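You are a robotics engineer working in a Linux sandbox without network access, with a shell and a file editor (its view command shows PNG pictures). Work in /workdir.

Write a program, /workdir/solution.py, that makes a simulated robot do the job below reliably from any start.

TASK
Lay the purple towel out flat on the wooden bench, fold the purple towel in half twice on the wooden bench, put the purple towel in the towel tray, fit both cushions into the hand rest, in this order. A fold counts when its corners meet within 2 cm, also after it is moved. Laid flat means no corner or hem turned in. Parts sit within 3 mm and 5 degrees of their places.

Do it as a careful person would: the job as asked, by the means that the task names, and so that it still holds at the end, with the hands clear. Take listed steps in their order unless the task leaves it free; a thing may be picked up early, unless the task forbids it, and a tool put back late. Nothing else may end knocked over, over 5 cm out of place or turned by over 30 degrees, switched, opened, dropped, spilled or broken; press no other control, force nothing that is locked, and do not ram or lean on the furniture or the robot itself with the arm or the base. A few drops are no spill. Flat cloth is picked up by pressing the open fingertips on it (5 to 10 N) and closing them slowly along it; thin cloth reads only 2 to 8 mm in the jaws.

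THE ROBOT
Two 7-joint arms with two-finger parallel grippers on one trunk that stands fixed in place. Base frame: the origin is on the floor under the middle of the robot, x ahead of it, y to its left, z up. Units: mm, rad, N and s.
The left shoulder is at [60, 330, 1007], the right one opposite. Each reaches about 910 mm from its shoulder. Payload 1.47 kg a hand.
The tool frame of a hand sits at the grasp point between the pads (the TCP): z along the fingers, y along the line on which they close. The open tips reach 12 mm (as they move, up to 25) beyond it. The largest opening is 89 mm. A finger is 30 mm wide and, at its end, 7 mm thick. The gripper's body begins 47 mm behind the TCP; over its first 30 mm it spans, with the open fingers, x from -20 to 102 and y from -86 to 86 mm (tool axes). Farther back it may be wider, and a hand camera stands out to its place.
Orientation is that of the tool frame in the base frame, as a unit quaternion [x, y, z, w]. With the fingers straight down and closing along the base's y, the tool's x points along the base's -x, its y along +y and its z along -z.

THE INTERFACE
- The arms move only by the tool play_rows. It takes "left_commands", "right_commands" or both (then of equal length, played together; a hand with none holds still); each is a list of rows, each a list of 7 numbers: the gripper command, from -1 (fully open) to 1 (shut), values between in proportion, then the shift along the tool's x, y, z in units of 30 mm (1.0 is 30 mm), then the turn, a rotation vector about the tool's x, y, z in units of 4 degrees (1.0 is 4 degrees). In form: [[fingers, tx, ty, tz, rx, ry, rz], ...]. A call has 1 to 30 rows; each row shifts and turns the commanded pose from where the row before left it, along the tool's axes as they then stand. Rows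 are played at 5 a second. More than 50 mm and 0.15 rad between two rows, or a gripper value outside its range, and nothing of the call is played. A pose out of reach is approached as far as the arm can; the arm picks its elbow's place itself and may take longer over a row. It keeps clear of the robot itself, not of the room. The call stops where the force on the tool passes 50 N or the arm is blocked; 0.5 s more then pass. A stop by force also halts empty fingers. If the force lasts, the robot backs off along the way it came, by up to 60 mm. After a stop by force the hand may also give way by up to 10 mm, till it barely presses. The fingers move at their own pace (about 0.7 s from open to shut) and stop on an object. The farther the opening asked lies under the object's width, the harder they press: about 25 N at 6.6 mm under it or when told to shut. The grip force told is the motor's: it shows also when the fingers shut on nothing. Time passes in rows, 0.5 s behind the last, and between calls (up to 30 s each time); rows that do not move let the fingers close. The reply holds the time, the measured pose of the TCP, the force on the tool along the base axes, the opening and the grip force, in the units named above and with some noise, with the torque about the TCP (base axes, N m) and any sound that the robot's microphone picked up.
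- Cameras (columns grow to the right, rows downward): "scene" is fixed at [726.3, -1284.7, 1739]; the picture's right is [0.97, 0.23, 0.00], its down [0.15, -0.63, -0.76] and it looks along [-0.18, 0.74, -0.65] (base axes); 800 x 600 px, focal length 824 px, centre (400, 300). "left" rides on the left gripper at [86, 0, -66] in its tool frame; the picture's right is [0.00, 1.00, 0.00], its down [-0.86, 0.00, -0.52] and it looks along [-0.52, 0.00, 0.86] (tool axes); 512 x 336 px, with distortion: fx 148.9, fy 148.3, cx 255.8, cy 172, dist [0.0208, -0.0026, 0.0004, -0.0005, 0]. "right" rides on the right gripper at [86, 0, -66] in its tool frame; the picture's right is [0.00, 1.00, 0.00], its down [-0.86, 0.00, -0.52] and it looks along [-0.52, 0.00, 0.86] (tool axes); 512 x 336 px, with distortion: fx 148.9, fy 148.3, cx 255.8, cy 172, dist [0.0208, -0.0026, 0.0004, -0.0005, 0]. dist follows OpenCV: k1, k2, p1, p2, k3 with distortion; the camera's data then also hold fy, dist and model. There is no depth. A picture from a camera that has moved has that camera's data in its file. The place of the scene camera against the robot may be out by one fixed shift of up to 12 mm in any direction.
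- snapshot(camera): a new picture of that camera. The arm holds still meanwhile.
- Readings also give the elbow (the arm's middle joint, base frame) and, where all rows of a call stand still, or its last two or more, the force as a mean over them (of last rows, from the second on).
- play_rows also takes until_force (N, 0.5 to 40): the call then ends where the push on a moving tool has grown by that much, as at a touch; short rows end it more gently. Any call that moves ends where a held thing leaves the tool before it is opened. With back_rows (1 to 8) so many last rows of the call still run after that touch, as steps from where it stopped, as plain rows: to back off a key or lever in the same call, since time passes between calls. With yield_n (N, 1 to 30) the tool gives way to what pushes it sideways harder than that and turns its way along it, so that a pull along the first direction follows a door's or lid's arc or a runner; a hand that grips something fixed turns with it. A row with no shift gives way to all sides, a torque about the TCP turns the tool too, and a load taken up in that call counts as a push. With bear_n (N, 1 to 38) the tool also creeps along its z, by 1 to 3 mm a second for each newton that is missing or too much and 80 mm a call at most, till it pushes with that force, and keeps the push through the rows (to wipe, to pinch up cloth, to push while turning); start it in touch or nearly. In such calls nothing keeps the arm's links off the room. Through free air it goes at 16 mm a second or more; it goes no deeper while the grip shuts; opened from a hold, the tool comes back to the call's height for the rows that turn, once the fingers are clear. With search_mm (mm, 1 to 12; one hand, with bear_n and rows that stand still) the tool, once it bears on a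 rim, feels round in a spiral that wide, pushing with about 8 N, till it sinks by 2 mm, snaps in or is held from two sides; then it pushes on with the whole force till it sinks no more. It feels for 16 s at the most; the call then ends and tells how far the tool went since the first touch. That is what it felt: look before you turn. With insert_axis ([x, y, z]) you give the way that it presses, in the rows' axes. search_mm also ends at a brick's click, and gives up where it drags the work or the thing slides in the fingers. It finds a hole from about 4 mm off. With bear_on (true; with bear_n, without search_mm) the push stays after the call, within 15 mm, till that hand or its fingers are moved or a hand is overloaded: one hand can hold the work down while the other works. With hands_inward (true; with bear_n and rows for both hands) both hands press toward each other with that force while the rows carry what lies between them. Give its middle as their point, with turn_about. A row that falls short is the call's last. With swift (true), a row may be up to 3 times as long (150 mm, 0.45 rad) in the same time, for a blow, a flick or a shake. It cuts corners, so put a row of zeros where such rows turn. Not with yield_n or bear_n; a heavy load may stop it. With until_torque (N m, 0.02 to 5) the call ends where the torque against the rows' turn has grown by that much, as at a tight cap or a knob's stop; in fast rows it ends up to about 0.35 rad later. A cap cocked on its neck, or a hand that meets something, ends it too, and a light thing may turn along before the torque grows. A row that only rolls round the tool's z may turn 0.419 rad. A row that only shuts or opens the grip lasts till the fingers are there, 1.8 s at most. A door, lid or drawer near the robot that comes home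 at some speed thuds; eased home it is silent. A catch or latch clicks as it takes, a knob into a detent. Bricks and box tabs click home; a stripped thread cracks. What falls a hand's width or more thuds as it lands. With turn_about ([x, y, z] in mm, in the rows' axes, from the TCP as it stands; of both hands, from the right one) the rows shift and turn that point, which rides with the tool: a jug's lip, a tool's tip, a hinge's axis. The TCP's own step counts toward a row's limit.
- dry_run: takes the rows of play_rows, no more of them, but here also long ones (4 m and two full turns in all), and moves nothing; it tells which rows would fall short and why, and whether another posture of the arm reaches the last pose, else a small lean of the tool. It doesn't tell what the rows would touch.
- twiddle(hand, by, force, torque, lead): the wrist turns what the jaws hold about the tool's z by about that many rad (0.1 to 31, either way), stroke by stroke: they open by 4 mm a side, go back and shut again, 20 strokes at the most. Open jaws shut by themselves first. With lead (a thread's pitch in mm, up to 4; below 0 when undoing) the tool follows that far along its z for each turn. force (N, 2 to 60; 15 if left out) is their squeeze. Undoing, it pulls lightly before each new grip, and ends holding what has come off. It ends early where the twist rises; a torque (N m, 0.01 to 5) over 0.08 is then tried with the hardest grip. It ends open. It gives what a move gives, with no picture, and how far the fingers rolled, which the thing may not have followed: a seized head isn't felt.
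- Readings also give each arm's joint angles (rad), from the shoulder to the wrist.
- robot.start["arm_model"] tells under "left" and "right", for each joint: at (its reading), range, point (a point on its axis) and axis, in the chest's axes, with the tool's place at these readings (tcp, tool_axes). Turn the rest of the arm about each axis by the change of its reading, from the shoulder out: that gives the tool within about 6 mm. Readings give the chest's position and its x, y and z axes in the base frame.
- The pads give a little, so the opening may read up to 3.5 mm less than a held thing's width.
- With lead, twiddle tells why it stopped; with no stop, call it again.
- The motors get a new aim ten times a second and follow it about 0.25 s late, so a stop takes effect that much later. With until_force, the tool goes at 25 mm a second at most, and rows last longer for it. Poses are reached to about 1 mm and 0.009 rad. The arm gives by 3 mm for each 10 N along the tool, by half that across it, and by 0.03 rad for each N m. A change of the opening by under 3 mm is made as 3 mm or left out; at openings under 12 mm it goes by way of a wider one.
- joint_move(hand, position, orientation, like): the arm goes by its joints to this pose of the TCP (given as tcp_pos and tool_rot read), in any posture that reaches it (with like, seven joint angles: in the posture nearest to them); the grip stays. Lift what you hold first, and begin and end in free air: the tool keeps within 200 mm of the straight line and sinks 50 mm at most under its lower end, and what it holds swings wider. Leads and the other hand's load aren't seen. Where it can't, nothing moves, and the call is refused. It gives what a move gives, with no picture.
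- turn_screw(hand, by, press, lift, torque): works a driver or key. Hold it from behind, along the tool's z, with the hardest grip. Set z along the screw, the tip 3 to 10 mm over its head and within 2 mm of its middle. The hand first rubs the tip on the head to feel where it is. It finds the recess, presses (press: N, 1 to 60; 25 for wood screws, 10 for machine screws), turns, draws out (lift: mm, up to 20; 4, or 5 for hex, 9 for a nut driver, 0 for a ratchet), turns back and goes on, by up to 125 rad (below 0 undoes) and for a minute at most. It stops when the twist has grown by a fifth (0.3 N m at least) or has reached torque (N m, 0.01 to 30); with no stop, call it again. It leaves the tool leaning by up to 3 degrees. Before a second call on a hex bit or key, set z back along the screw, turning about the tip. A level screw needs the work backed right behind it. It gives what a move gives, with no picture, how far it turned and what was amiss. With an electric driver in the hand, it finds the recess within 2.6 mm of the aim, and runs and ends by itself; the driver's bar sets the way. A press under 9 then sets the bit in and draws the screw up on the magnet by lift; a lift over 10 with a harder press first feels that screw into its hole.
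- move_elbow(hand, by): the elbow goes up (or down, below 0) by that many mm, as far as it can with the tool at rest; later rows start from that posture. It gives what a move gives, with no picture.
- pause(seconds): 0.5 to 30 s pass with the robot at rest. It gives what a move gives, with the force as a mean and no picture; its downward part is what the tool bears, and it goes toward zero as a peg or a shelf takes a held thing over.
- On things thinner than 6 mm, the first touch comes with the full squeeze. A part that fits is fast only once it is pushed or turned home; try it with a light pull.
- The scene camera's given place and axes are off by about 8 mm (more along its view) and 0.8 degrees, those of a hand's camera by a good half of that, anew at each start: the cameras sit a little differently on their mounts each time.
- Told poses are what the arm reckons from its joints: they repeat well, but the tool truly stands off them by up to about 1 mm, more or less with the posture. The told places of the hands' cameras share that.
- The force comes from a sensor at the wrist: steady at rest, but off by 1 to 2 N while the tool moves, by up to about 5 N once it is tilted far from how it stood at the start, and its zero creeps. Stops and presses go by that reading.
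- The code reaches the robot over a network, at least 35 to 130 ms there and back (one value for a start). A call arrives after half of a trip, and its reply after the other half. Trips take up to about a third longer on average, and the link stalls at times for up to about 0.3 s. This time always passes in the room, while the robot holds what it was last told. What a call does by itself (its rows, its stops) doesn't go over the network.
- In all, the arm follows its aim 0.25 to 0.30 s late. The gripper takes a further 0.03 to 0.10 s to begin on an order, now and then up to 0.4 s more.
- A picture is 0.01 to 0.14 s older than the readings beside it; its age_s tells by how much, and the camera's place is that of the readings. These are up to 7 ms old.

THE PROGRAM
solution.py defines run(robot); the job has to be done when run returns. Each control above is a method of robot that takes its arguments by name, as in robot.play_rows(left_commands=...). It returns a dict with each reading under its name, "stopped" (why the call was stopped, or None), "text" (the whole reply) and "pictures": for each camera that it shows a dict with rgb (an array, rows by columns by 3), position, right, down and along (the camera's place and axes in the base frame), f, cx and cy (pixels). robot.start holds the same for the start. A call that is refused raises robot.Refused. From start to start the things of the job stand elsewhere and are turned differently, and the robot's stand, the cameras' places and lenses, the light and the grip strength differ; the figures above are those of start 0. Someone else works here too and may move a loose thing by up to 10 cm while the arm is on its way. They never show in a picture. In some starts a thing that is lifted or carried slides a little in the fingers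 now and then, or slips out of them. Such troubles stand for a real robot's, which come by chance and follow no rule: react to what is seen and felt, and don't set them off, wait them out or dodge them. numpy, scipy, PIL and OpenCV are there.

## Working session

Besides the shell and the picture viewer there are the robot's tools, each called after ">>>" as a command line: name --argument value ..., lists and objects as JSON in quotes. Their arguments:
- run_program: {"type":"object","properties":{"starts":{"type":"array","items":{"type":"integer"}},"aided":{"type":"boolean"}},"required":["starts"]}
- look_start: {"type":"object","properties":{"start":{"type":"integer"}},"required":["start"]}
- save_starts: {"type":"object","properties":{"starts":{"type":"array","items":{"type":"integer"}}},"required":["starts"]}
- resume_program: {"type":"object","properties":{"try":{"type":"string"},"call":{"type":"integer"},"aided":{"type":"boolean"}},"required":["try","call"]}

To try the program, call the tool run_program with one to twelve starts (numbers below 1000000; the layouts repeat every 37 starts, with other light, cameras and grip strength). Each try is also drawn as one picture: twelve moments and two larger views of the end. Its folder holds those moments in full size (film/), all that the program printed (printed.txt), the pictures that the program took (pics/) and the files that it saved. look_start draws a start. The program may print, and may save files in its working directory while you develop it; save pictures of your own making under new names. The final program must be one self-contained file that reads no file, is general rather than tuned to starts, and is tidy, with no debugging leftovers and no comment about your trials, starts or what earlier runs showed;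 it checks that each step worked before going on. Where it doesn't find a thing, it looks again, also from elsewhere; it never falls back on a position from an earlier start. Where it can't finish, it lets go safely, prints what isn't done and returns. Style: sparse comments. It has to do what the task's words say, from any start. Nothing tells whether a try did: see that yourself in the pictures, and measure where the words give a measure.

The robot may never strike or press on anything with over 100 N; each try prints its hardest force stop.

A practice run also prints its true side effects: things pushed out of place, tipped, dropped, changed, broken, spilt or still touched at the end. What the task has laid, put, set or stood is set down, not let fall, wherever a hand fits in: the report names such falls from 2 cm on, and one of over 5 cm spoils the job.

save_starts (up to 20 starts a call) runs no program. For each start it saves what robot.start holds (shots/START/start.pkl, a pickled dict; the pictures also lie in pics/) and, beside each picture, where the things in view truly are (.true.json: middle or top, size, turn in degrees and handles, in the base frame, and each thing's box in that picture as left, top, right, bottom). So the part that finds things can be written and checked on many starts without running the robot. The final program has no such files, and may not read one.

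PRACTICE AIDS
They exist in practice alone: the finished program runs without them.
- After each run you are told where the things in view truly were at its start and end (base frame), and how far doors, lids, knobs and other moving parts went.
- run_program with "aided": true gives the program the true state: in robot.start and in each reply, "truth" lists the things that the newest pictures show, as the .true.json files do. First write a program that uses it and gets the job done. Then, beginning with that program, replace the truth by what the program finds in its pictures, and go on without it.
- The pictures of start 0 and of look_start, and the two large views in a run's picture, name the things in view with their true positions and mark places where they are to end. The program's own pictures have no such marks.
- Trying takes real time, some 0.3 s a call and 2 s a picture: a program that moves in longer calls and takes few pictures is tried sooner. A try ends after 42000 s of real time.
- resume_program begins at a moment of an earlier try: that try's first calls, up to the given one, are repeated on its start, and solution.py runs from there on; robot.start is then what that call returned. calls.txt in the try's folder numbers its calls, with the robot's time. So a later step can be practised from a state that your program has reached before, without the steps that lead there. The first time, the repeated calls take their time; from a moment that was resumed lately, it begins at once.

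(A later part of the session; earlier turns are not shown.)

```bash
cd /workdir && cat src/a_vision.py src/b_plan.py src/c_things.py
```

```text
"""Flatten a towel, fold it twice, put it in its tray, then seat two cushions in a hand rest."""
from itertools import product

import cv2
import numpy as np
from scipy import ndimage
from scipy.optimize import least_squares
from scipy.spatial.transform import Rotation

HANDS = ("left", "right")
SHOULDER = {"left": np.array([60.0, 330, 1007]), "right": np.array([60.0, -330, 1007])}
OPEN = 89.0
TRAY, REST, CUSHION = np.array([[270.0, 220, 22], [188, 65, 58], [81, 53, 33]])
POCKET, POCKET_STEP, PAD_LEVEL = np.array([85.5, 56.5]), 46.0, 25.0
LENS = np.array([86.4, 0.0, -67.0])
LENS_AXES = np.array([[0, 1, 0], [-0.8558, 0, -0.5173], [-0.5173, 0, 0.8558]]).T
# Outline of one open finger in the tool frame: two ends, outward side, number of probes.
FINGER_EDGES = [
    ((15.07, -46.5, 11.5), (15.07, -50.0, 11.5), (0, 0, 1), 3),
    ((11.0, -44.53, 11.63), (-11.0, -44.53, 11.63), (0, 1, 0), 8),
    ((-14.21, -44.48, 8.0), (-14.21, -44.48, -20.0), (0, 1, 0), 8),
    ((16.03, -51.33, 10.0), (16.03, -51.33, -1.0), (0, -1, 0), 6),
    ((8.27, -58.14, -6.0), (8.27, -58.14, -17.0), (0, -1, 0), 6),
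    ((8.53, -63.31, -32.98), (8.62, -71.05, -40.89), (0, -1, 1), 8),
]
OUTLINE_BIAS = np.array([0, -0.2, 2.2, 0.6, -0.1, 0])


def unit(v):
    v = np.asarray(v, float)
    return v / np.maximum(np.linalg.norm(v, axis=-1, keepdims=True), 1e-9)


def norm(v):
    return np.linalg.norm(v, axis=-1)


def ray(degrees):
    a = np.radians(degrees)
    return np.stack([np.cos(a), np.sin(a)], -1)


def bearing(v):
    v = np.asarray(v, float)
    return np.degrees(np.arctan2(v[..., 1], v[..., 0]))


def wrap(degrees, period=360):
    return (degrees + period / 2) % period - period / 2


def across(v):
    v = np.asarray(v, float)
    return np.stack([-v[..., 1], v[..., 0]], -1)


def turned(v, degrees):
    return v[..., :1] * ray(degrees) + v[..., 1:] * ray(np.add(degrees, 90))


def raised(xy, z):
    xy = np.asarray(xy, float)[..., :2]
    return np.concatenate([xy, np.broadcast_to(z, xy.shape[:-1])[..., None]], -1)


def disc(radius):
    return cv2.getStructuringElement(cv2.MORPH_ELLIPSE, (2 * radius + 1,) * 2)


def sample(image, uv):
    at = [uv[..., 1], uv[..., 0]]
    if image.ndim == 2:
        return ndimage.map_coordinates(image, at, order=1, mode="nearest")
    return np.stack([sample(image[..., k], uv) for k in range(image.shape[2])], -1)


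class View:
    """A picture with its camera; mount is the hand camera's offset (mm, centiradians)."""

    def __init__(self, picture, mount=None):
        self.rgb = picture["rgb"].astype(np.float32)
        self.focal = np.array([picture["f"], picture.get("fy", picture["f"])])
        self.centre = np.array([picture["cx"], picture["cy"]])
        self.dist = np.array(picture.get("dist", np.zeros(5)), float)
        self.axes = np.array([picture[k] for k in ("right", "down", "along")], float).T
        self.place = np.array(picture["position"], float)
        if mount is not None:
            self.place = self.place + self.axes @ mount[:3]
            self.axes = self.axes @ Rotation.from_rotvec(mount[3:] / 100).as_matrix()

    def project(self, points):
        q = (points - self.place) @ self.axes
        depth = np.maximum(q[..., 2], 1e-3)
        u, v = np.clip(q[..., 0] / depth, -2.5, 2.5), np.clip(q[..., 1] / depth, -2.5, 2.5)
        k1, k2, p1, p2, k3 = self.dist
        r = u * u + v * v
        gain = 1 + r * (k1 + r * (k2 + r * k3))
        bent = [u * gain + 2 * p1 * u * v + p2 * (r + 2 * u * u), v * gain + p1 * (r + 2 * v * v) + 2 * p2 * u * v]
        return np.stack(bent, -1) * self.focal + self.centre

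    def to_plane(self, uv, z):
        q = ((np.asarray(uv, float) - self.centre) / self.focal).reshape(-1, 1, 2)
        q = cv2.undistortPoints(q, np.eye(3), self.dist).reshape(np.shape(uv))
        d = raised(q, 1.0) @ self.axes.T
        return (self.place + d * ((z - self.place[2]) / np.minimum(d[..., 2:], -1e-3)))[..., :2]

    def inside(self, uv, margin=1):
        h, w = self.rgb.shape[:2]
        return (uv >= margin).all(-1) & (uv[..., 0] < w - 1 - margin) & (uv[..., 1] < h - 1 - margin)


def finger_probes():
    rows = []
    for a, b, out, count in FINGER_EDGES:
        for mirror in ((1, 1, 1), (1, -1, 1)):
            for p in np.linspace(a, b, count):
                rows.append(np.array([p, unit(np.subtract(b, a)), out]) * mirror)
    return np.moveaxis(np.array(rows), 1, 0)


def edge_normals(view, points, along, out):
    uv = view.project(points)
    n = unit(across(view.project(points + 0.1 * along) - uv))
    return uv, n * np.sign((n * (view.project(points + 0.1 * out) - uv)).sum(-1))[..., None]


def strongest_rise(image, uv, n, span):
    """Place and size of the steepest rise of image along each normal."""
    steps = np.arange(-span - 1, span + 1.01, 0.25)
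    profile = sample(image, uv[:, None] + steps[:, None] * n[:, None])
    rise = profile[:, 8:] - profile[:, :-8]
    best = rise.argmax(1)
    j, i = np.clip(best, 2, rise.shape[1] - 3), np.arange(len(uv))
    a, b, c = rise[i, j - 2], rise[i, j], rise[i, j + 2]
    shift = steps[j + 4] + 0.5 * np.clip(0.5 * (a - c) / np.minimum(a - 2 * b + c, -1e-6), -1, 1)
    return uv + shift[:, None] * n, np.where(best == j, b, 0)


def calibrate(picture):
    """Mount offset of a hand camera from the outline of its open fingers."""
    own = dict(picture, position=LENS, right=LENS_AXES[:, 0], down=LENS_AXES[:, 1], along=LENS_AXES[:, 2])
    points, along, out = finger_probes()
    view = View(own)
    light = np.clip((cv2.GaussianBlur(view.rgb.max(2), (0, 0), 1.0) - 55) / 40, 0, 1)
    grey = cv2.GaussianBlur(view.rgb.mean(2), (0, 0), 0.7)
    _, n = edge_normals(view, points, along, out)
    side = np.arange(-10, 10.1, 1.25)
    shifts = np.stack(np.meshgrid(side, side, np.arange(-18, 18.1, 2)), -1).reshape(-1, 3)
    uv = view.project(points - (shifts @ LENS_AXES.T)[:, None])
    score = (sample(light, uv + 2.5 * n) - sample(light, uv - 2.5 * n)).mean(1)
    mount = np.r_[shifts[score.argmax()], 0, 0, 0]
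    for span in (4, 3, 2):
        uv, n = edge_normals(View(own, mount), points, along, out)
        found, rise = strongest_rise(grey, uv, n, span)
        good = (rise > 15) & view.inside(uv, 3)

        def misfit(m):
            off = ((View(own, m).project(points) - found) * n).sum(1)
            return np.r_[off[good] / 0.25, m[:3] / 5, m[3:] / 0.5]

        mount = least_squares(misfit, mount, loss="soft_l1").x
    return mount - OUTLINE_BIAS


class Plan:
    """A view flattened onto a level plane. Rows run along x, columns along y."""

    def __init__(self, view, low, high, z, cell=1.0):
        self.low, self.cell, self.z = np.array(low, float), cell, z
        axes = [np.arange(a, b, cell) for a, b in zip(low, high)]
        self.xy = np.stack(np.meshgrid(*axes, indexing="ij"), -1)
        uv = view.project(raised(self.xy, z)).astype(np.float32)
        self.seen = view.inside(uv)
        self.rgb = cv2.remap(cv2.GaussianBlur(view.rgb, (0, 0), 0.6), uv, None, cv2.INTER_LINEAR)
        log = np.log(self.rgb + 8)
        self.light = log[..., 1]
        tint = log[..., [2, 0]] - log[..., 1:2] - wood_tint(view)
        self.blue, self.red = tint[..., 0], tint[..., 1]
        lit = self.seen & (self.rgb.max(2) > 45)
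        self.wood = lit & (np.abs(self.blue) < 0.11) & (np.abs(self.red) < 0.08)
        self.purple = lit & (self.blue > 0.42) & (self.red < 0.06) & (self.red > -0.16)
        self.pink = lit & (self.blue > 0.22) & (self.red > 0.09)
        self.grey = lit & (np.abs(self.blue - 0.29) < 0.12) & (self.red < -0.09)
        self.gold = lit & (self.blue < -0.11)
        self.glint = lit & (self.rgb[..., 1] > 225) & (self.rgb[..., 2] < 215)

    def at(self, layer, xy):
        return sample(layer.astype(np.float32), ((np.asarray(xy) - self.low) / self.cell)[..., ::-1])

    def outline(self, mask):
        """Anticlockwise outline of the largest blob, a point a millimetre."""
        found, _ = cv2.findContours(mask.astype(np.uint8), cv2.RETR_EXTERNAL, cv2.CHAIN_APPROX_NONE)
        line = max(found, key=cv2.contourArea)[:, 0, ::-1] * self.cell + self.low
        line = ndimage.gaussian_filter1d(line, 1.2, axis=0, mode="wrap")
        if cv2.contourArea(line.astype(np.float32), True) < 0:
            line = line[::-1]
        line = np.vstack([line, line[:1]])
        arc = np.r_[0, np.cumsum(norm(np.diff(line, axis=0)))]
        return np.stack([np.interp(np.arange(0, arc[-1], 1.0), arc, c) for c in line.T], -1)


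def wood_tint(view):
    log = np.log(cv2.blur(view.rgb, (3, 3))[::3, ::3].reshape(-1, 3) + 8)
    tint = log[:, [2, 0]] - log[:, 1:2]
    mode = np.array([-0.34, 0.2])
    for radius in (0.18, 0.1, 0.06, 0.05):
        near = tint[(norm(tint - mode) < radius) & (log[:, 1] > 4)]
        if len(near) > 50:
            mode = np.median(near, 0)
    return mode


def blobs(mask, least):
    """Masks of the connected parts with at least so many cells, largest first."""
    count, labels, stats, _ = cv2.connectedComponentsWithStats(mask.astype(np.uint8))
    order = sorted(range(1, count), key=lambda k: -stats[k, cv2.CC_STAT_AREA])
    return [labels == k for k in order if stats[k, cv2.CC_STAT_AREA] >= least]


def opened(mask, radius):
    return cv2.morphologyEx(mask.astype(np.uint8), cv2.MORPH_OPEN, disc(radius)) > 0


def closed(mask, radius):
    return cv2.morphologyEx(mask.astype(np.uint8), cv2.MORPH_CLOSE, disc(radius)) > 0


def grown(mask, radius):
    return cv2.dilate(mask.astype(np.uint8), disc(radius)) > 0


def fit_line(points):
    """Middle, direction (first to last point) and scatter of points along a line."""
    middle = points.mean(0)
    _, spread, axes = np.linalg.svd(points - middle, full_matrices=False)
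    return middle, axes[0] * np.sign(axes[0] @ (points[-1] - points[0]) + 1e-9), spread[1] / len(points) ** 0.5


def crossing(p, d, q, e):
    return p + d * ((q - p) @ across(e)) / (d @ across(e))


class Box:
    """A thing with a rectangular outline; turn is the bearing of its long side, fit how plain that outline was."""

    def __init__(self, middle, turn, size, height, fit=0.0):
        self.middle, self.turn, self.size, self.height, self.fit = np.array(middle), turn, np.array(size), height, fit

    def own(self, xy):
        return turned(xy - self.middle, -self.turn)

    def gap(self, xy):
        return norm(np.maximum(np.abs(self.own(xy)) - self.size / 2, 0))

    def settled(self, plan, rectangles):
        """The box shifted to where each (layer, middle, half size) is higher inside its sides than outside."""
        outs = np.repeat(ray(np.arange(4) * 90), 15, 0)
        square = outs + across(outs) * np.tile(np.linspace(-0.75, 0.75, 15), 4)[:, None]
        best, grid = np.r_[self.middle, self.turn], np.array(list(product(range(-4, 5), repeat=3)))
        for step in (2.0, 0.7, 0.25):
            trials, score = best + grid * step * (1, 1, 0.7), 0
            for layer, middle, half in rectangles:
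                inner, outer = (plan.at(layer, trials[:, None, :2] + turned(middle + square * half + outs * off, trials[:, 2:]))
                                for off in (-1.2, 1.2))
                score += np.nan_to_num(np.tanh(inner - outer)).mean(1) / len(rectangles)
            best = trials[np.argmax(score - 1e-4 * norm(grid))]
        return Box(best[:2], best[2], self.size, self.height, score.max())


def boxes_in(plan, mask, height, least):
    """The smallest rectangles round the blobs of a mask, largest first."""
    found = []
    for blob in blobs(mask, least / plan.cell ** 2):
        middle, size, turn = cv2.minAreaRect(plan.xy[blob].astype(np.float32))
        found.append(Box(middle, turn + 90 * (size[1] > size[0]), sorted(size, reverse=True), height))
    return found


def close_plan(view, box, top):
    reach = norm(box.size) / 2 + 20
    return Plan(view, box.middle - reach, box.middle + reach, top + box.height, 0.7)


def tray_in(view, top):
    plan = Plan(view, (150, -900), (1000, 100), top + TRAY[2], 2.0)
    for box in boxes_in(plan, closed(opened(plan.grey, 1), 2), TRAY[2], 15000):
        if (np.abs(box.size - TRAY[:2]) < 22).all():
            plan = close_plan(view, box, top)
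            box = Box(box.middle, box.turn, TRAY[:2], TRAY[2])
            return box.settled(plan, [(ndimage.gaussian_filter(plan.grey * 2.5, 3), 0, box.size / 2)])


def rest_in(view, top):
    """The hand rest, from the edges of its frame and pockets that no cushion hides."""
    plan = Plan(view, (350, -900), (1050, 100), top + REST[2], 3.0)
    looks = ((plan.gold | plan.glint) + 0.6 * plan.pink - plan.wood).astype(np.float32)
    offsets = np.moveaxis(np.mgrid[-34:35, -34:35], 0, -1) * plan.cell
    shapes = [Box((0, 0), turn, REST[:2], REST[2]).gap(offsets) == 0 for turn in range(0, 180, 4)]
    match = np.array([cv2.filter2D(looks, -1, shape / shape.sum()) for shape in shapes])
    best = np.unravel_index(match.argmax(), match.shape)
    box = Box(plan.xy[best[1:]], 4.0 * best[0], REST[:2], REST[2])
    if match.max() < 0.45 or plan.gold[box.gap(plan.xy) < 5].sum() < 40:
        return None
    plan = close_plan(view, box, top)
    light = np.where(grown(opened(plan.pink | (plan.rgb.max(2) < 60), 3), 3), np.nan, plan.light)
    pockets = [(-4 * light, (side * POCKET_STEP, 0), POCKET / 2) for side in (-1, 1)]
    return box.settled(plan, [(3 * light - 5 * plan.blue, 0, box.size / 2)] + pockets)


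def cushion_at(view, top, guess):
    """The cushion near a guess, from the outline of its pad, which looks wider from aside."""
    box = Box(guess.middle, guess.turn, CUSHION[:2], guess.height)
    plan = close_plan(view, box, top)
    slants = (np.outer([1, -1], box.own(view.place[:2])) - box.size / 2) / (view.place[2] - plan.z)
    ahead, behind = box.size / 2 + np.interp(slants, [-1.1, -0.4, 0, 0.8], [3.4, 0.2, 0.6, 8.6])
    return box.settled(plan, [(ndimage.gaussian_filter(plan.pink * 2.0, 2), (ahead - behind) / 2, (ahead + behind) / 2)])


def cushions_in(view, top, base):
    plan = Plan(view, (250, -900), (1050, 100), top + base + PAD_LEVEL, 1.5)
    return boxes_in(plan, opened(plan.pink, 3), base + PAD_LEVEL, 1000)
```

```bash
cd /workdir && cat dev/hooks.py dev/e9.py dev/e8.py dev/sm.py dev/views.py dev/decide.py dev/build.py dev/d.py dev/mont.py; ls runs | tr '\n' ' '
```

```text
import pickle, time, builtins, traceback
LOG = open('log.txt', 'a', buffering=1)
np.set_printoptions(precision=1, suppress=True, linewidth=220, legacy='1.25')
DEV = {'cell': None, 'n': 0, 'calls': 0, 't0': time.time()}
def log(*a): builtins.print(*a, file=LOG)
def thing(name):
    return [o for o in DEV.get('truth') or [] if o['name'] == name]
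def tw():
    t = thing('purple towel')
    return 'T %s open %.2f top %d' % (np.array(t[0]['own_corners']).astype(int).tolist(), t[0]['lies_open'], t[0]['top_z']) if t else ''
def note(tag, *a):
    c = DEV['cell']
    if a:
        log('*', tag, *a); return
    log('[%d] %s t=%.1f wall=%d' % (DEV['calls'], tag, c.state.get('time_s', 0), time.time() - DEV['t0']),
        *['%s %s sw%d F%s w%.1f g%.0f' % (h[0], c.at(h), c.swivel(h), c.read(h, 'contact_force'), c.width(h), c.read(h, 'gripper_force')) for h in HANDS if c.at(h)[2] < 950 or c.jaws[h] < 20])
    if P.get('things'): log('      ', things())
    elif tw(): log('      ', tw())
def things():
    R = thing('hand rest')
    if R: DEV['rest'] = R[0]
    R = DEV.get('rest')
    if not R: return 'Q'
    c = np.array(R['centre'][:2])
    return 'Q rest %s %s t%s ' % (R['centre'], R['yaw'], R['tilt']) + ' '.join('c%s %s t%s rel%s' % (o['centre'], o['yaw'], o['tilt'], turned(np.array(o['centre'][:2]) - c, -R['yaw'])) for o in thing('cushion'))
def keep_pic(name):
    DEV['k'] = DEV.get('k', 0) + 1
    keep('p%02d_%s' % (DEV['k'], name), (DEV['pic'], DEV.get('truth'), DEV['mount']))
def keep(name, obj):
    pickle.dump(obj, open(name + '.pkl', 'wb'))
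def note_towel(t):
    DEV['n'] += 1
    keep('v%02d' % DEV['n'], (DEV['pic'], DEV.get('truth'), DEV['mount']))
    log('[%d] look v%02d area %.2f' % (DEV['calls'], DEV['n'], t.area / 112000), [(tp.point.astype(int).tolist(), round(float(tp.grade), 2)) for tp in t.tips])
    if tw(): log('      ', tw())
class Spy:
    def __init__(s, robot):
        s._r = robot; s.start = robot.start; s.Refused = robot.Refused
        DEV['truth'] = robot.start.get('truth')
    def __getattr__(s, name):
        f = getattr(s._r, name)
        def call(**k):
            r = f(**k); DEV['calls'] += 1
            if r.get('truth'): DEV['truth'] = r['truth']
            if name == 'snapshot':
                DEV['pic'] = r['pictures'][k['camera']]
                DEV['mount'] = DEV['cell'].mount.get(k['camera']) if DEV['cell'] else None
            else:
                extra = [l[:200] for l in r['text'].split('\n') if l and not l.startswith(('time_s', 'left_', 'right_', 'chest', 'left joints', 'right joints', 'hardest press', 'stops so far'))]
                extra = [e if 'as much as was asked' not in e else 'touch' for e in extra]
                extra = [e for e in extra if name != 'move_elbow' or 'out of reach' not in e]
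                if extra: log('   TXT[%d]' % DEV['calls'], extra)
            return r
        return call
_init = Cell.__init__
def _cell_init(self, robot):
    DEV['cell'] = self
    resumed = robot.start.get('time_s', 1) != 0
    if resumed:
        first = pickle.load(open('/workdir/shots/%d/start.pkl' % START, 'rb'))
        robot.start['pictures'] = first['pictures']; robot.start['arm_model'] = first['arm_model']
        if not robot.start.get('truth'): robot.start['truth'] = robot.snapshot(camera='scene').get('truth')
    _init(self, Spy(robot))
    if resumed:
        self.jaws = {h: (self.width(h) if self.width(h) > 12 else 0) for h in HANDS}
        self.jaws = {h: (OPEN if w > 86 else w) for h, w in self.jaws.items()}
    log('mount', self.mount)
    keep('mount', self.mount)
Cell.__init__ = _cell_init
def shot(cam, name):
    r = DEV['cell'].robot.snapshot(camera=cam)
    keep(name, (r['pictures'][cam], DEV.get('truth'), DEV['cell'].mount.get(cam)))

def corners(): return np.array(thing('purple towel')[0]['own_corners'])
import os
START=int(os.getcwd().split('start')[-1].split('_')[0])
P={}

def crn(tag=''):
    shot('scene', 'tmp'); C = corners().astype(float); D = norm(C[:, None, :2] - C[:, :2])
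    log('R', tag, 'spread %.0f rel %s z %s' % (D.max(), (C - C[C[:, 2].argmin()])[:, :2].astype(int).tolist(), (C[:, 2] - 740).astype(int).tolist()), 'at', C.mean(0)[:2])
def snap(cam, name):
    from PIL import Image
    r = DEV['cell'].robot.snapshot(camera=cam); DEV['s'] = DEV.get('s', 0) + 1
    Image.fromarray(r['pictures'][cam]['rgb']).save('s%02d_%s.png' % (DEV['s'], name))
VAR = {0: dict(), 1: dict(astride=9, cap=400), 2: dict(inset=60), 3: dict(astride=9, inset=60, aside=20),
       4: dict(aside=20, cap=400), 5: dict(astride=9, depth=52), 6: dict(inset=60, depth=52), 7: dict(astride=9, aside=20, depth=52)}
def run(robot):
    P.update(VAR[ORDER.index(START) % len(VAR)], ops=OPS)
    cell = Cell(robot); log('place', P)
    try:
        cell.survey()
        cloth = Folder(cell)
        done = cloth.stow(); log('STOWED', done)
        if done:
            tray = cell.locate(tray_in, 'tray', 260)[0]; keep_pic('tray'); crn('final')
            c = corners().mean(0)[:2]
            cell.travel({'right': cell.over(c + (40, -60), 110, -60)}); cell.picture('right'); keep_pic('corner')
    except Exception:
        log(traceback.format_exc())
    note('end')
ORDER = [4, 30, 9, 16, 33, 12, 20, 25]; OPS = 11
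def trace(cell, hand, stations, openings, **options):
    rows, last = [], cell.at(hand)
    for at, opening in zip(stations, openings):
        cell.jaws[hand] = opening
        rows.append(cell.row(hand, last, at)); last = at
    return cell.play({hand: rows}, **options)

def scoop_pose(cell, pivot, u, w, turn, inner, floor, most):
    lean = min(np.arcsin((inner - floor) / (w + 7)), np.radians(most))
    centre = raised(pivot - u * w / 2 * np.cos(lean), cell.top + floor + (7 + w / 2) * np.sin(lean))
    at = pose(centre, turn, u * np.degrees(lean))
    return shifted(at, -frame(at)[:, 2] * tip_length(w))

def run(robot):
    P.update(depth=60, inner=19, floor=-0.5, most=35, end=26, drag=25, side='free', lean=25)
    cell = Cell(robot)
    tray = thing('towel tray')[0]; tmid = np.array(tray['centre'][:2], float); tturn = tray['yaw'] + 90
    cloth = Folder(cell); cloth.middle = np.array([485., -118])
    crn('before')
    towel = towel_in(cell.picture('left'), cell.top + 20)
    cs = towel.shaped(205, 145, (14, 12), 12); middle = cs.mean(0)
    end = cs[[1, 2]].mean(0) if P['side'] == 'free' else cs[[0, 3]].mean(0)
    u = unit(middle - end); depth = P['depth']; pivot = end + u * depth
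    back = ray(wrap(tturn, 180) + 180); swing = wrap(bearing(back) - bearing(u)); turn = bearing(u) + 90
    turn += wrist_turns({"right": [(pivot, turn), (tmid, turn + swing)]})["right"]
    ws = np.arange(depth + 18, P['end'] - 1, -4.0)
    way = [scoop_pose(cell, pivot, u, w, turn, P['inner'], P['floor'], P['most']) for w in ws]
    cell.jaws['right'] = ws[0]
    cell.travel({'right': shifted(way[0], [0, 0, 25])})
    cell.move({'right': way[0]}, 8); note('down'); snap('right', 'down')
    for part in np.array_split(np.arange(1, len(ws)), 3):
        trace(cell, 'right', [way[k] for k in part], ws[part]); note('scoop'); snap('right', 'scoop')
    cell.grip(['right'], 0); note('shut'); snap('right', 'shut')
    spot = pivot - u * 10; length = 2 * norm(middle - end) - depth + 10
    cell.move({"right": [cell.over(spot + u * length * k, length * z + 15, turn, u * lean)
                         for k, z, lean in ((0.15, 0.4, P['most']), (0.55, 0.9, 25), (0.65, 1.3, 20))]}, 30)
    note('hang'); snap('right', 'hang'); snap('scene', 'hang')
    goal = tmid - back * (norm(middle - spot) - 10)
    way = [cell.over(goal + back * (length * k + d), length * z + 8, turn + swing, back * lean)
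           for k, d, z, lean in ((0.8, P['drag'], 1.35, 15), (0.8, P['drag'], 0.95, 20), (0.25, P['drag'], 0.35, P['lean']), (0, 0, 0, P['lean']))]
    cell.move({"right": way[:1]}, 30); note('above'); snap('scene', 'above')
    cell.move({"right": way[1:]}, 20); note('in'); snap('right', 'in'); snap('scene', 'in')
    cell.sweep({'right': back}, 24, depth + 12); note('open'); snap('right', 'open')
    cell.shift(['right'], [0, 0, 70], 20); snap('right', 'up')
    cell.look('right', tmid, 260); snap('right', 'look')
    crn('after')
# compact summary of logs: sm.py run [all]
import sys,re,glob,numpy as np
for d in sorted(glob.glob('/workdir/runs/%s_start*'%sys.argv[1]),key=lambda s:int(re.findall(r'start(\d+)',s)[0])):
    if len(sys.argv)>2 and d.split('start')[1] not in sys.argv[2:]: continue
    print('==',d[14:]); out=''; L=open(d+'/log.txt').read().split('\n')
    for i,l in enumerate(L):
        T=L[i+1] if i+1<len(L) and L[i+1].startswith('       T') else ''
        if ' look v' in l:
            print(out) if out else 0
            out=re.search(r'\[\d+\] look (v\d+) area ([\d.]+)',l).group(0).replace('look ','').replace('area ','')
            if T:
                C=np.array(eval(re.search(r'\[\[.*\]\]',T).group(0))); D=np.linalg.norm(C[:,None,:2]-C[:,:2],axis=-1); op=float(re.search(r'open ([\d.]+)',T).group(1))
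                if D.max()<60: out+=' spread %.0f rel %s z%s'%(D.max(),(C-C[C[:,2].argmin()])[:,:2].tolist(),(C[:,2]-740).tolist())
                elif np.sort(D.ravel())[7]<40: out+=' pairs %s %s'%((C[0]-C[3]).tolist(),(C[1]-C[2]).tolist())
                elif op>0.9: out+=' open %.2f z%s'%(op,(C[:,2]-740).tolist())
        elif l.startswith('* sides') and 'inf' not in l and float(l.split()[-2])<16: out+=' '+re.sub(r'\.\d| +(?= )','',l[8:l.index(']')+1])+l[l.index(']')+1:]
        elif l.startswith('* drag'): out+=' drag'+l[7].upper()+('' if l.endswith('True') else '^')
        elif l.startswith('* spread'): out+=' spread'+('F' if l.endswith('True') else '')
        elif ' shut t=' in l or ' hang t=' in l or ' above t=' in l: out+=' '+l.split()[1][:2]+'('+','.join('%s/%s'%m for m in re.findall(r'w([\d.]+) g(\d+)',l) if float(m[0])<80)+')'
        elif 'TXT' in l and "['touch']" not in l: out+=' !'+l.strip()[3:110]
        elif l.startswith(('* swivel','* refused')): out+=' '+l[2:18]
        elif l.startswith(('STOWED','Traceback','  File','place','<run','R ')) or 'Error' in l: out+='\n'+l[:200]+'\n'
        elif ' end t=' in l: out+=' '+' '.join(l.split()[:4])
    print(out)
exec(open('/workdir/dev/d.py').read())
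import re
# usage: views.py cols width rundir...   (one row per run, labelled with the op that followed)
ims=[];labs=[];cols=int(sys.argv[1])
for d in sys.argv[3:]:
    fs=sorted(glob.glob(d+'/v[0-9][0-9].pkl')) if not d.endswith('.pkl') else [d]
    for f in fs:
        p,t,m=load(f); v=View(p,m); tw=towel_in(v,745)
        if tw is None: continue
        L=open(os.path.dirname(f)+'/log.txt').read().split('look '+f[-7:-4])[1].split(' look v')[0]
        op=re.search(r'\* (drag|spread) .*',L); pts=[]; lab=''
        if op:
            l=op.group(0); pts=[np.array(x.replace(',',' ').split(),float) for x in re.findall(r'\[([-\d., ]+)\]',l)]
            if 'drag' in l: pts=pts[:1]; lab='drag'+l[7].upper()+('' if l.endswith('True') else '^')
            else: lab='spr'+('F' if l.endswith('True') else '')
        im=draw(tw,t,extra=pts); c=Image.new('RGB',(500,420)); c.paste(im,((500-im.width)//2,(420-im.height)//2))
        ims.append(c); labs.append(f[14 if f[0]=='/' else 9:-4].replace('start','')+' %s %s'%(lab,tw.middle.astype(int)))
    while len(fs)>1 and len(ims)%cols: ims.append(Image.new('RGB',(500,420))); labs.append('')
mont(ims,'/workdir/view/a.png',cols,int(sys.argv[2]),labs)
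exec(open('/workdir/dev/d.py').read())
np.set_printoptions(precision=0, suppress=True, linewidth=200, legacy='1.25')
class Stop(Exception): pass
OUT=[]
def note(tag,*a):
    if a and tag!='sides': OUT.append(tag+('F' if tag=='spread' and a[-1] else '^' if tag=='drag' and not a[-1] else ''))
cell=Cell.__new__(Cell); cell.top=740.; cell.place=np.array([565.,50])
ims=[];labs=[]
for d in sys.argv[1:]:
  for f in (sorted(glob.glob(d+'/v[0-9][0-9].pkl')) if not d.endswith('.pkl') else [d]):
    p,t,m=load(f)
    if isinstance(m,tuple): m=m[0]
    tw=towel_in(View(p,m),745)
    if tw.area<0.31*112000: continue
    c=Cloth(cell); c.heaped=False
    def pinch(b,*a): raise Stop
    c.pinch=pinch
    tips=[]; OUT.clear()
    if flat(tw) is not None: OUT.append('FLAT')
    else:
        tips=c.best_edge(tw) or [c.best_tip(tw)]
        try: c.spread(tw,tips) if len(tips)==2 else c.drag(tw,tips[0])
        except Stop: pass
    im=draw(tw,t,extra=[x.point for x in tips]); k=Image.new('RGB',(520,420)); k.paste(im,((520-im.width)//2,(420-im.height)//2)); ims.append(k); labs.append(f[5:-4]+' '+' '.join(OUT))
mont(ims,'/workdir/view/a.png',8,240,labs)
import sys,glob,re
# usage: build.py [devfile ...]   (none: final)
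src=''.join(open(f).read() for f in sorted(glob.glob('/workdir/src/[a-z]_*.py')))
if len(sys.argv)>1:
    src+='\n\n'+open('/workdir/dev/hooks.py').read()
    for f in sys.argv[1:]:
        if f!='-': src+='\n\n'+open(f).read()
else:
    src=''.join(l for l in src.splitlines(True) if not l.rstrip().endswith('# dev'))
compile(src,'solution.py','exec')
open('/workdir/solution.py','w').write(src)
print(len(src.splitlines()),'lines')
import sys,glob,pickle,os,json
sys.path.insert(0,'/workdir/dev')
for f in sorted(glob.glob('/workdir/src/[a-y]_*.py')): exec(compile(open(f).read(),f,'exec'))
P={}
def note(*a): pass
from PIL import Image
from mont import mont
np.set_printoptions(precision=2, suppress=True, linewidth=200)
def load(f): return pickle.load(open(f,'rb'))
def rect(v,c,half,z,res=0.5,yaw=0):
    hx,hy=(half,half) if np.isscalar(half) else half
    a,b=np.meshgrid(np.arange(-hx,hx,res),np.arange(hy,-hy,-res))
    Q=raised(np.array(c[:2])+a[...,None]*ray(yaw)+b[...,None]*ray(yaw+90),z)
    uv=v.project(Q).astype(np.float32)
    return np.clip(cv2.remap(v.rgb,uv[...,0],uv[...,1],cv2.INTER_CUBIC),0,255).astype(np.uint8)
def thing(t,n): return [o for o in t if o['name']==n]
def draw(t,truth=None,size=None,extra=()):
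    pl=t.plan; im=np.clip(pl.rgb,0,255).astype(np.uint8)
    k=1.0
    im=np.ascontiguousarray(im[::-1,::-1]); H,W=im.shape[:2]
    def px(p): q=(np.array(p[:2])-pl.low)/pl.cell; return int(round(W-1-q[1])),int(round(H-1-q[0]))
    for p in t.line[::2]:
        x,y=px(p); im[np.clip(y,0,H-1),np.clip(x,0,W-1)]=(255,0,0)
    for tp in t.tips:
        cv2.circle(im,px(tp.point),3,(0,255,0),1)
        if tp.sure>0.2: cv2.line(im,px(tp.point),px(tp.point+tp.hems[tp.long]*60*tp.sure),(0,160,0),3)
        cv2.putText(im,'%.2f %d'%(tp.grade,tp.angle),tuple(np.add(px(tp.point+tp.out*18),(-25,0)).tolist()),0,0.4,(0,0,0),1,cv2.LINE_AA)
        cv2.putText(im,'%d %d'%tuple(tp.runs),tuple(np.add(px(tp.point+tp.out*18),(-25,12)).tolist()),0,0.35,(0,0,120),1,cv2.LINE_AA)
    if truth:
        for o in thing(truth,'purple towel'):
            for i,c in enumerate(o['own_corners']):
                cv2.drawMarker(im,px(c),(0,0,255),cv2.MARKER_CROSS,7); cv2.putText(im,str(i),px(c),0,0.4,(0,255,255),1)
    for p in extra: cv2.circle(im,px(p),12,(255,255,0),4)
    return Image.fromarray(im)
import sys
from PIL import Image, ImageDraw
def mont(files,out,cols,w=None,labels=None):
    ims=[Image.open(f).convert('RGB') if isinstance(f,str) else f for f in files]
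    if w: ims=[i.resize((w,int(i.height*w/i.width)),Image.LANCZOS) for i in ims]
    W=max(i.width for i in ims);H=max(i.height for i in ims)
    rows=(len(ims)+cols-1)//cols
    M=Image.new('RGB',(W*cols,H*rows))
    for k,i in enumerate(ims):
        i=i.copy()
        d=ImageDraw.Draw(i); d.text((3,3),labels[k] if labels else (files[k][-30:] if isinstance(files[k],str) else str(k)),fill=(255,0,0))
        M.paste(i,((k%cols)*W,(k//cols)*H))
    M.save(out)
if __name__=='__main__':
    mont(sys.argv[4:],sys.argv[1],int(sys.argv[2]),int(sys.argv[3]) or None)
003_start0 004_start0 005_start0 006_start3 006_start30 006_start4 007_start0 007_start1 007_start16 007_start18 007_start2 007_start25 007_start31 007_start34 007_start4 007_start6 007_start7 007_start9 008_start0 008_start3 008_start30 008_start4 009_start3 010_start30 011_start0 011_start3 011_start30 011_start4 012_start30 013_start0 013_start3 013_start30 013_start4 014_start0 014_start3 014_start30 014_start4 015_start0 015_start3 015_start30 015_start4 016_start0 016_start30 016_start4 016_start9 017_start0 017_start18 017_start22 017_start9 018_start0 018_start1 018_start18 018_start20 018_start22 018_start33 018_start34 018_start9 019_start9 020_start12 020_start16 020_start20 020_start25 020_start30 020_start33 020_start4 020_start9 
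```

```bash
cd /workdir && python3 dev/sm.py 020 | cut -c1-230 && python3 dev/views.py 11 180 runs/020_start{4,30,9,16,33,12,20,25}
```

```text
== 020_start4

place {'ops': 11}

[10] v01 0.30 dragL sh(8.0/7)
[21] v02 0.43 spread sh(4.4/28,6.0/22)
[33] v03 0.87 spreadF sh(3.6/9,4.4/28)
[47] v04 1.00 open 1.00 z[13, 4, 5, 10] [402 280 399 274] 5.2 1.02 sh(4.4/28,4.4/28)
[61] v05 0.51 pairs [-3, 7, 9] [0, 2, 13] [405 140 413. 127] 7.8 1.01
[63] v06 0.52 pairs [-3, 7, 9] [0, 2, 13] [409 142 416 129] 7.2 0.53 dragR^ sh(5.6/6) ![68] ['stopped in row 22 (right hand): the force on the tool passed its limit at 50 N (the readings are fro
[73] v07 0.24 dragL sh(2.8/28) ![78] ['stopped in row 9 (left hand): the held thing left the tool; the commanded pose is now the measured o
[82] v08 0.26 dragL sh(4.4/28)
[92] v09 0.49 spread sh(6.4/22,4.4/28)
[105] v10 0.58 spreadF sh(3.2/8,5.2/8)
[117] v11 1.00 open 0.99 z[5, 7, 4, 15] [401 277 398 277] 4.6 1.01 sh(4.4/28,4.8/27)
STOWED False
 [127] end t=269.6 wall=2416
== 020_start9

place {'inset': 60, 'ops': 11}

[10] v01 0.29 dragL sh(8.0/25)
[21] v02 0.53 spread sh(5.6/6,4.1/28)
[33] v03 0.74 spread sh(4.1/28,1.5/6)
[42] v04 0.75 dragL^ sh(3.2/7)
[53] v05 0.43 dragL^ sh(3.2/12)
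[64] v06 0.42 dragL^ sh(3.2/13)
[75] v07 0.45 spreadF sh(3.6/5,4.1/7)
[87] v08 0.98 open 0.99 z[4, 5, 3, 8] [404 281 399. 267] 9.0 1.0 spreadF sh(5.2/7,2.8/4) ![93] ['stopped in row 4 (right hand): the held thing left the tool; the commanded pose is now the measured 
[101] v09 0.45 dragL sh(2.4/13) ![106] ['stopped in row 8 (left hand): the held thing left the tool; the commanded pose is now the measured 
[110] v10 0.45 dragL sh(3.2/6)
[120] v11 0.28 dragL sh(4.8/8)
STOWED False
 [127] end t=318.8 wall=2626
== 020_start12

place {'astride': 9, 'depth': 52, 'ops': 11}

[9] v01 0.27 dragL sh(7.2/3)
[20] v02 0.50 spread sh(4.4/21,6.0/13)
[34] v03 0.85 [360 281 308 281] 15.0 0.86 dragL^ sh(4.0/5)
[45] v04 0.38 dragL^ sh(4.0/13)
[56] v05 0.42 dragR^ sh(3.6/22) ![61] ['stopped in row 23 (right hand): the force on the tool passed its limit at 51 N (the readings are fro
[67] v06 0.28 dragL sh(3.6/5)
[77] v07 0.35 dragR^ sh(3.6/7) ![83] ['stopped in row 20 (right hand): the force on the tool passed its limit at 50 N (the readings are fro swivel right 31.
[90] v08 0.26 dragL sh(4.0/6)
[100] v09 0.41 dragL sh(3.6/6)
[111] v10 0.39 dragL sh(3.6/7)
[121] v11 0.48 dragL sh(3.2/21) ![128] ['stopped in row 3 (left hand): the held thing left the tool; the commanded pose is now the measured 
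STOWED False
 [128] end t=284.6 wall=2326
== 020_start16

place {'astride': 9, 'inset': 60, 'aside': 20, 'ops': 11}

[10] v01 0.29 dragL sh(4.4/24)
[21] v02 0.57 dragL sh(4.4/24)
[31] v03 0.49 dragL^ sh(3.6/7)
[44] v04 0.46 spreadF sh(4.0/24,3.6/6)
[56] v05 0.85 spreadF sh(6.8/14,3.6/7)
[70] v06 0.95 open 0.94 z[4, 3, 8, 9] spreadF sh(3.2/8,4.4/24)
[82] v07 1.00 open 0.99 z[6, 16, 3, 3] [391 280 397 281] 7.3 1.02 sh(4.8/24,4.4/15)
[97] v08 0.51 pairs [-9, 0, 10] [0, 0, 6] [397 138 410 143] 4.6 1.01 sh(8.4/24)
[112] v09 0.25 spread 41 rel [[4, -4], [0, 0], [0, 0], [10, 37]] z[16, 9, 3, 27] [219 133 193. 140] 6.0 0.96 [219 133 193. 140] 6.0 0.5
[114] v10 0.28 spread 41 rel [[4, -4], [0, 0], [0, 0], [10, 37]] z[16, 9, 3, 27] [228 141 202 147] 6.7 0.28 dragL^ sh(3.6/24)
[127] v11 0.42 dragL sh(4.4/24)
STOWED False
 [134] end t=279.4 wall=2352
== 020_start20

place {'inset': 60, 'depth': 52, 'ops': 11}

[10] v01 0.26 dragL sh(0.0/22)
[19] v02 0.26 dragL sh(0.0/23)
[28] v03 0.27 dragL sh(5.9/14)
[39] v04 0.54 spread sh(5.1/7,6.2/10)
[51] v05 0.81 spreadF sh(3.5/9,3.9/7)
[64] v06 1.00 open 1.00 z[5, 3, 3, 10] [394 280. 399. 275] 4.5 1.01 sh(4.3/28,4.3/28)
[78] v07 0.51 pairs [-8, 4, 11] [-4, 0, 12] [402 142 407 142] 4.0 1.01 sh(9.8/28)
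[95] v08 0.25 spread 16 rel [[-3, -7], [-5, 0], [0, 0], [6, 6]] z[15, 9, 3, 25] [204 138 197 141] 6.8 0.94 sh(9.0/28)
[107] v09 0.25 spread 13 rel [[-11, -7], [-6, 0], [0, 0], [-10, 1]] z[15, 9, 3, 22] [200 137 196 140] 4.6 0.94 sh(8.6/27)
[118] v10 0.25 spread 15 rel [[-13, -8], [-7, -1], [0, 0], [-13, -2]] z[15, 9, 3, 21] [200 140. 198 144. ] 4.7 0.95 sh(17.6/28) ha(17.2/27) ab(9.0/28)
[137] v11 0.38
STOWED True

R final spread 89 rel [[0, 0], [-44, 59], [-88, 12], [-5, -5]] z [7, 7, 7, 9] at [ 510.8 -585.5]
 [144] end t=275.9 wall=2454
== 020_start25

place {'astride': 9, 'aside': 20, 'depth': 52, 'ops': 11}

[11] v01 0.29 dragL sh(5.5/18)
[24] v02 0.58 dragL^ sh(1.7/27)
[33] v03 0.58 dragL^ sh(4.1/27)
[44] v04 0.40 dragL^ sh(3.1/27)
[55] v05 0.47 dragL^ sh(2.9/27)
[66] v06 0.44 dragL^ sh(2.9/8) ![73] ['stopped in row 9 (left hand): the held thing left the tool; the commanded pose is now the measured o
[78] v07 0.57 dragR^ sh(4.1/5) ![84] ['stopped in row 22 (left hand): the force on the tool passed its limit at 59 N (the readings are from
[89] v08 0.26 dragL sh(8.4/27)
[99] v09 0.32 dragL^ sh(2.9/27)
[110] v10 0.41 dragL^ sh(5.3/7)
[121] v11 0.43 dragR^ sh(4.3/5) ![126] ['stopped in row 23 (left hand): the force on the tool passed its limit at 59 N (the readings are fro
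STOWED False
 [128] end t=291.7 wall=2284
== 020_start30

place {'astride': 9, 'cap': 400, 'ops': 11}

[11] v01 0.29 dragL sh(3.2/24)
[24] v02 0.59 dragL sh(4.0/24)
[34] v03 0.40 dragL^ sh(4.5/24)
[46] v04 0.47 dragL sh(3.5/7)
[56] v05 0.36 dragR^ sh(3.2/24) ![62] ['stopped in row 22 (left hand): the force on the tool passed its limit at 60 N (the readings are from
[68] v06 0.21 pairs [34, -29, -10] [-33, -13, 0] dragL sh(4.5/24)
[78] v07 0.34 dragL sh(4.8/3)
[88] v08 0.28 dragL^ sh(2.9/24)
[99] v09 0.45 spreadF sh(3.5/10,7.7/17)
[112] v10 0.68 spreadF sh(3.5/5,4.0/7)
[124] v11 0.82 spreadF sh(3.5/24,6.7/16)
STOWED False
 [134] end t=287.9 wall=2565
== 020_start33

place {'aside': 20, 'cap': 400, 'ops': 11}

[12] v01 0.27 dragL sh(8.0/5)
[23] v02 0.57 spread sh(4.8/13,0.0/18)
[32] v03 0.58 dragL^ sh(3.2/5) ![39] ['stopped in row 8 (left hand): the held thing left the tool; the commanded pose is now the measured o
[44] v04 0.35 dragL sh(4.8/14)
[56] v05 0.28 dragL^ sh(4.0/22)
[68] v06 0.50 dragL sh(3.2/3)
[78] v07 0.46 dragR^ sh(3.6/4) ![84] ['stopped in row 22 (left hand): the force on the tool passed its limit at 58 N (the readings are from
[90] v08 0.26 dragL sh(4.4/4)
[101] v09 0.26 dragR^ sh(3.6/7) ![106] ['stopped in row 22 (left hand): the force on the tool passed its limit at 59 N (the readings are fro
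[112] v10 0.30 dragL sh(3.6/9)
[122] v11 0.33 dragL^ sh(4.0/7)
STOWED False
 [130] end t=290.5 wall=2313
```

View /workdir/view/a.png

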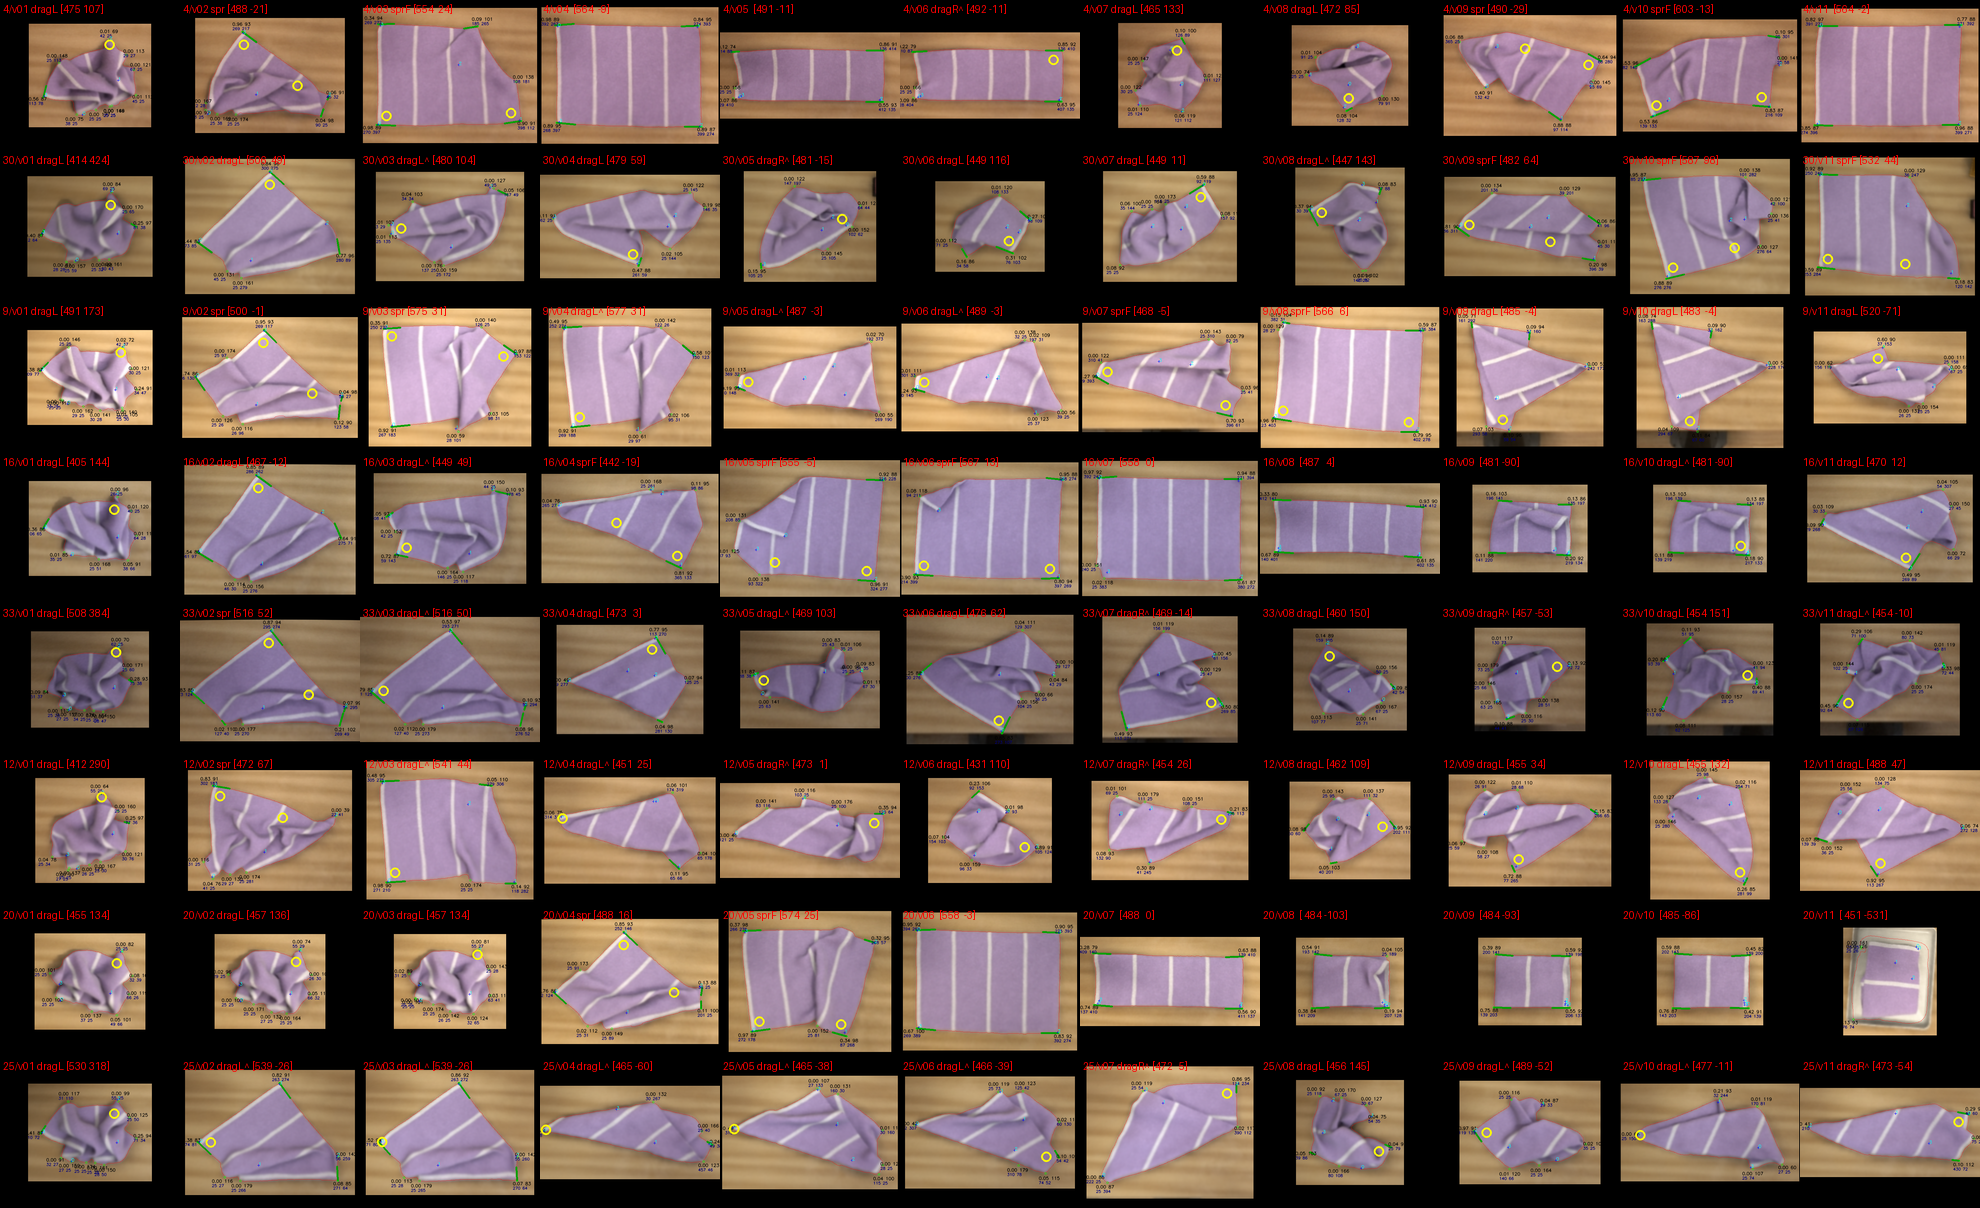

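```bash
cd /workdir && python3 dev/views.py 4 480 runs/020_start{4,30,9,16,33,12,25}/v02.pkl runs/020_start20/v04.pkl runs/016_start{0,30,4,9}/v02.pkl; grep -h -A1 "look v02" runs/020*/log.txt | grep " T " | cut -c1-140;  grep -h -m1 "^\* drag" runs/020*/log.txt;  grep -h -A1 "look v01" runs/020*/log.txt | grep " T " | cut -c1-140
```

```text
       T [[346, 190, 745], [415, 45, 743], [517, -152, 747], [598, 185, 743]] open 0.50 top 782
       T [[419, 177, 743], [383, 4, 743], [527, -164, 744], [630, 16, 743]] open 0.57 top 777
       T [[400, 226, 743], [420, 87, 743], [540, 61, 747], [445, 228, 752]] open 0.26 top 806
       T [[543, 173, 743], [478, 9, 743], [504, -209, 750], [704, -49, 743]] open 0.57 top 776
       T [[483, 247, 743], [428, 103, 743], [530, -106, 743], [674, 50, 744]] open 0.57 top 778
       T [[510, 260, 743], [463, 64, 743], [468, -165, 744], [678, 41, 743]] open 0.57 top 782
       T [[404, 126, 763], [458, -8, 743], [455, -209, 745], [629, 28, 744]] open 0.42 top 791
       T [[526, 194, 743], [447, 28, 743], [473, -207, 745], [653, 6, 744]] open 0.53 top 781
* drag left [518.  257.5] [ 485. -155.] 11 -92 False True
* drag left [460.3  88.2] [ 485. -185.] 77 -63 True True
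* drag left [503.9  69.1] [ 485. -185.] 65 -60 True True
* drag left [584.1 253.6] [ 485. -185.] 72 -77 True True
* drag left [482.9 370. ] [ 485. -113.] 87 -79 True True
* drag left [589.  312.9] [ 485. -146.] -17 -75 False True
* drag left [573.   60.8] [ 485. -185.] 3 -91 False True
* drag left [561.4  93.9] [ 485. -185.] -21 -70 False True
       T [[319, 326, 743], [415, 227, 743], [528, 258, 743], [356, 355, 748]] open 0.25 top 808
       T [[333, 208, 743], [382, 80, 743], [503, 82, 743], [409, 282, 743]] open 0.28 top 806
       T [[400, 226, 743], [420, 87, 743], [536, 58, 748], [446, 228, 752]] open 0.25 top 805
       T [[451, 373, 743], [503, 247, 743], [623, 245, 749], [531, 454, 744]] open 0.29 top 808
       T [[328, 467, 743], [403, 351, 743], [521, 369, 745], [405, 560, 744]] open 0.29 top 806
       T [[429, 444, 743], [489, 320, 743], [604, 308, 743], [468, 460, 748]] open 0.26 top 807
       T [[378, 136, 743], [474, 37, 743], [587, 61, 743], [430, 242, 744]] open 0.29 top 806
       T [[418, 242, 743], [457, 109, 743], [576, 89, 743], [512, 314, 744]] open 0.29 top 806
```

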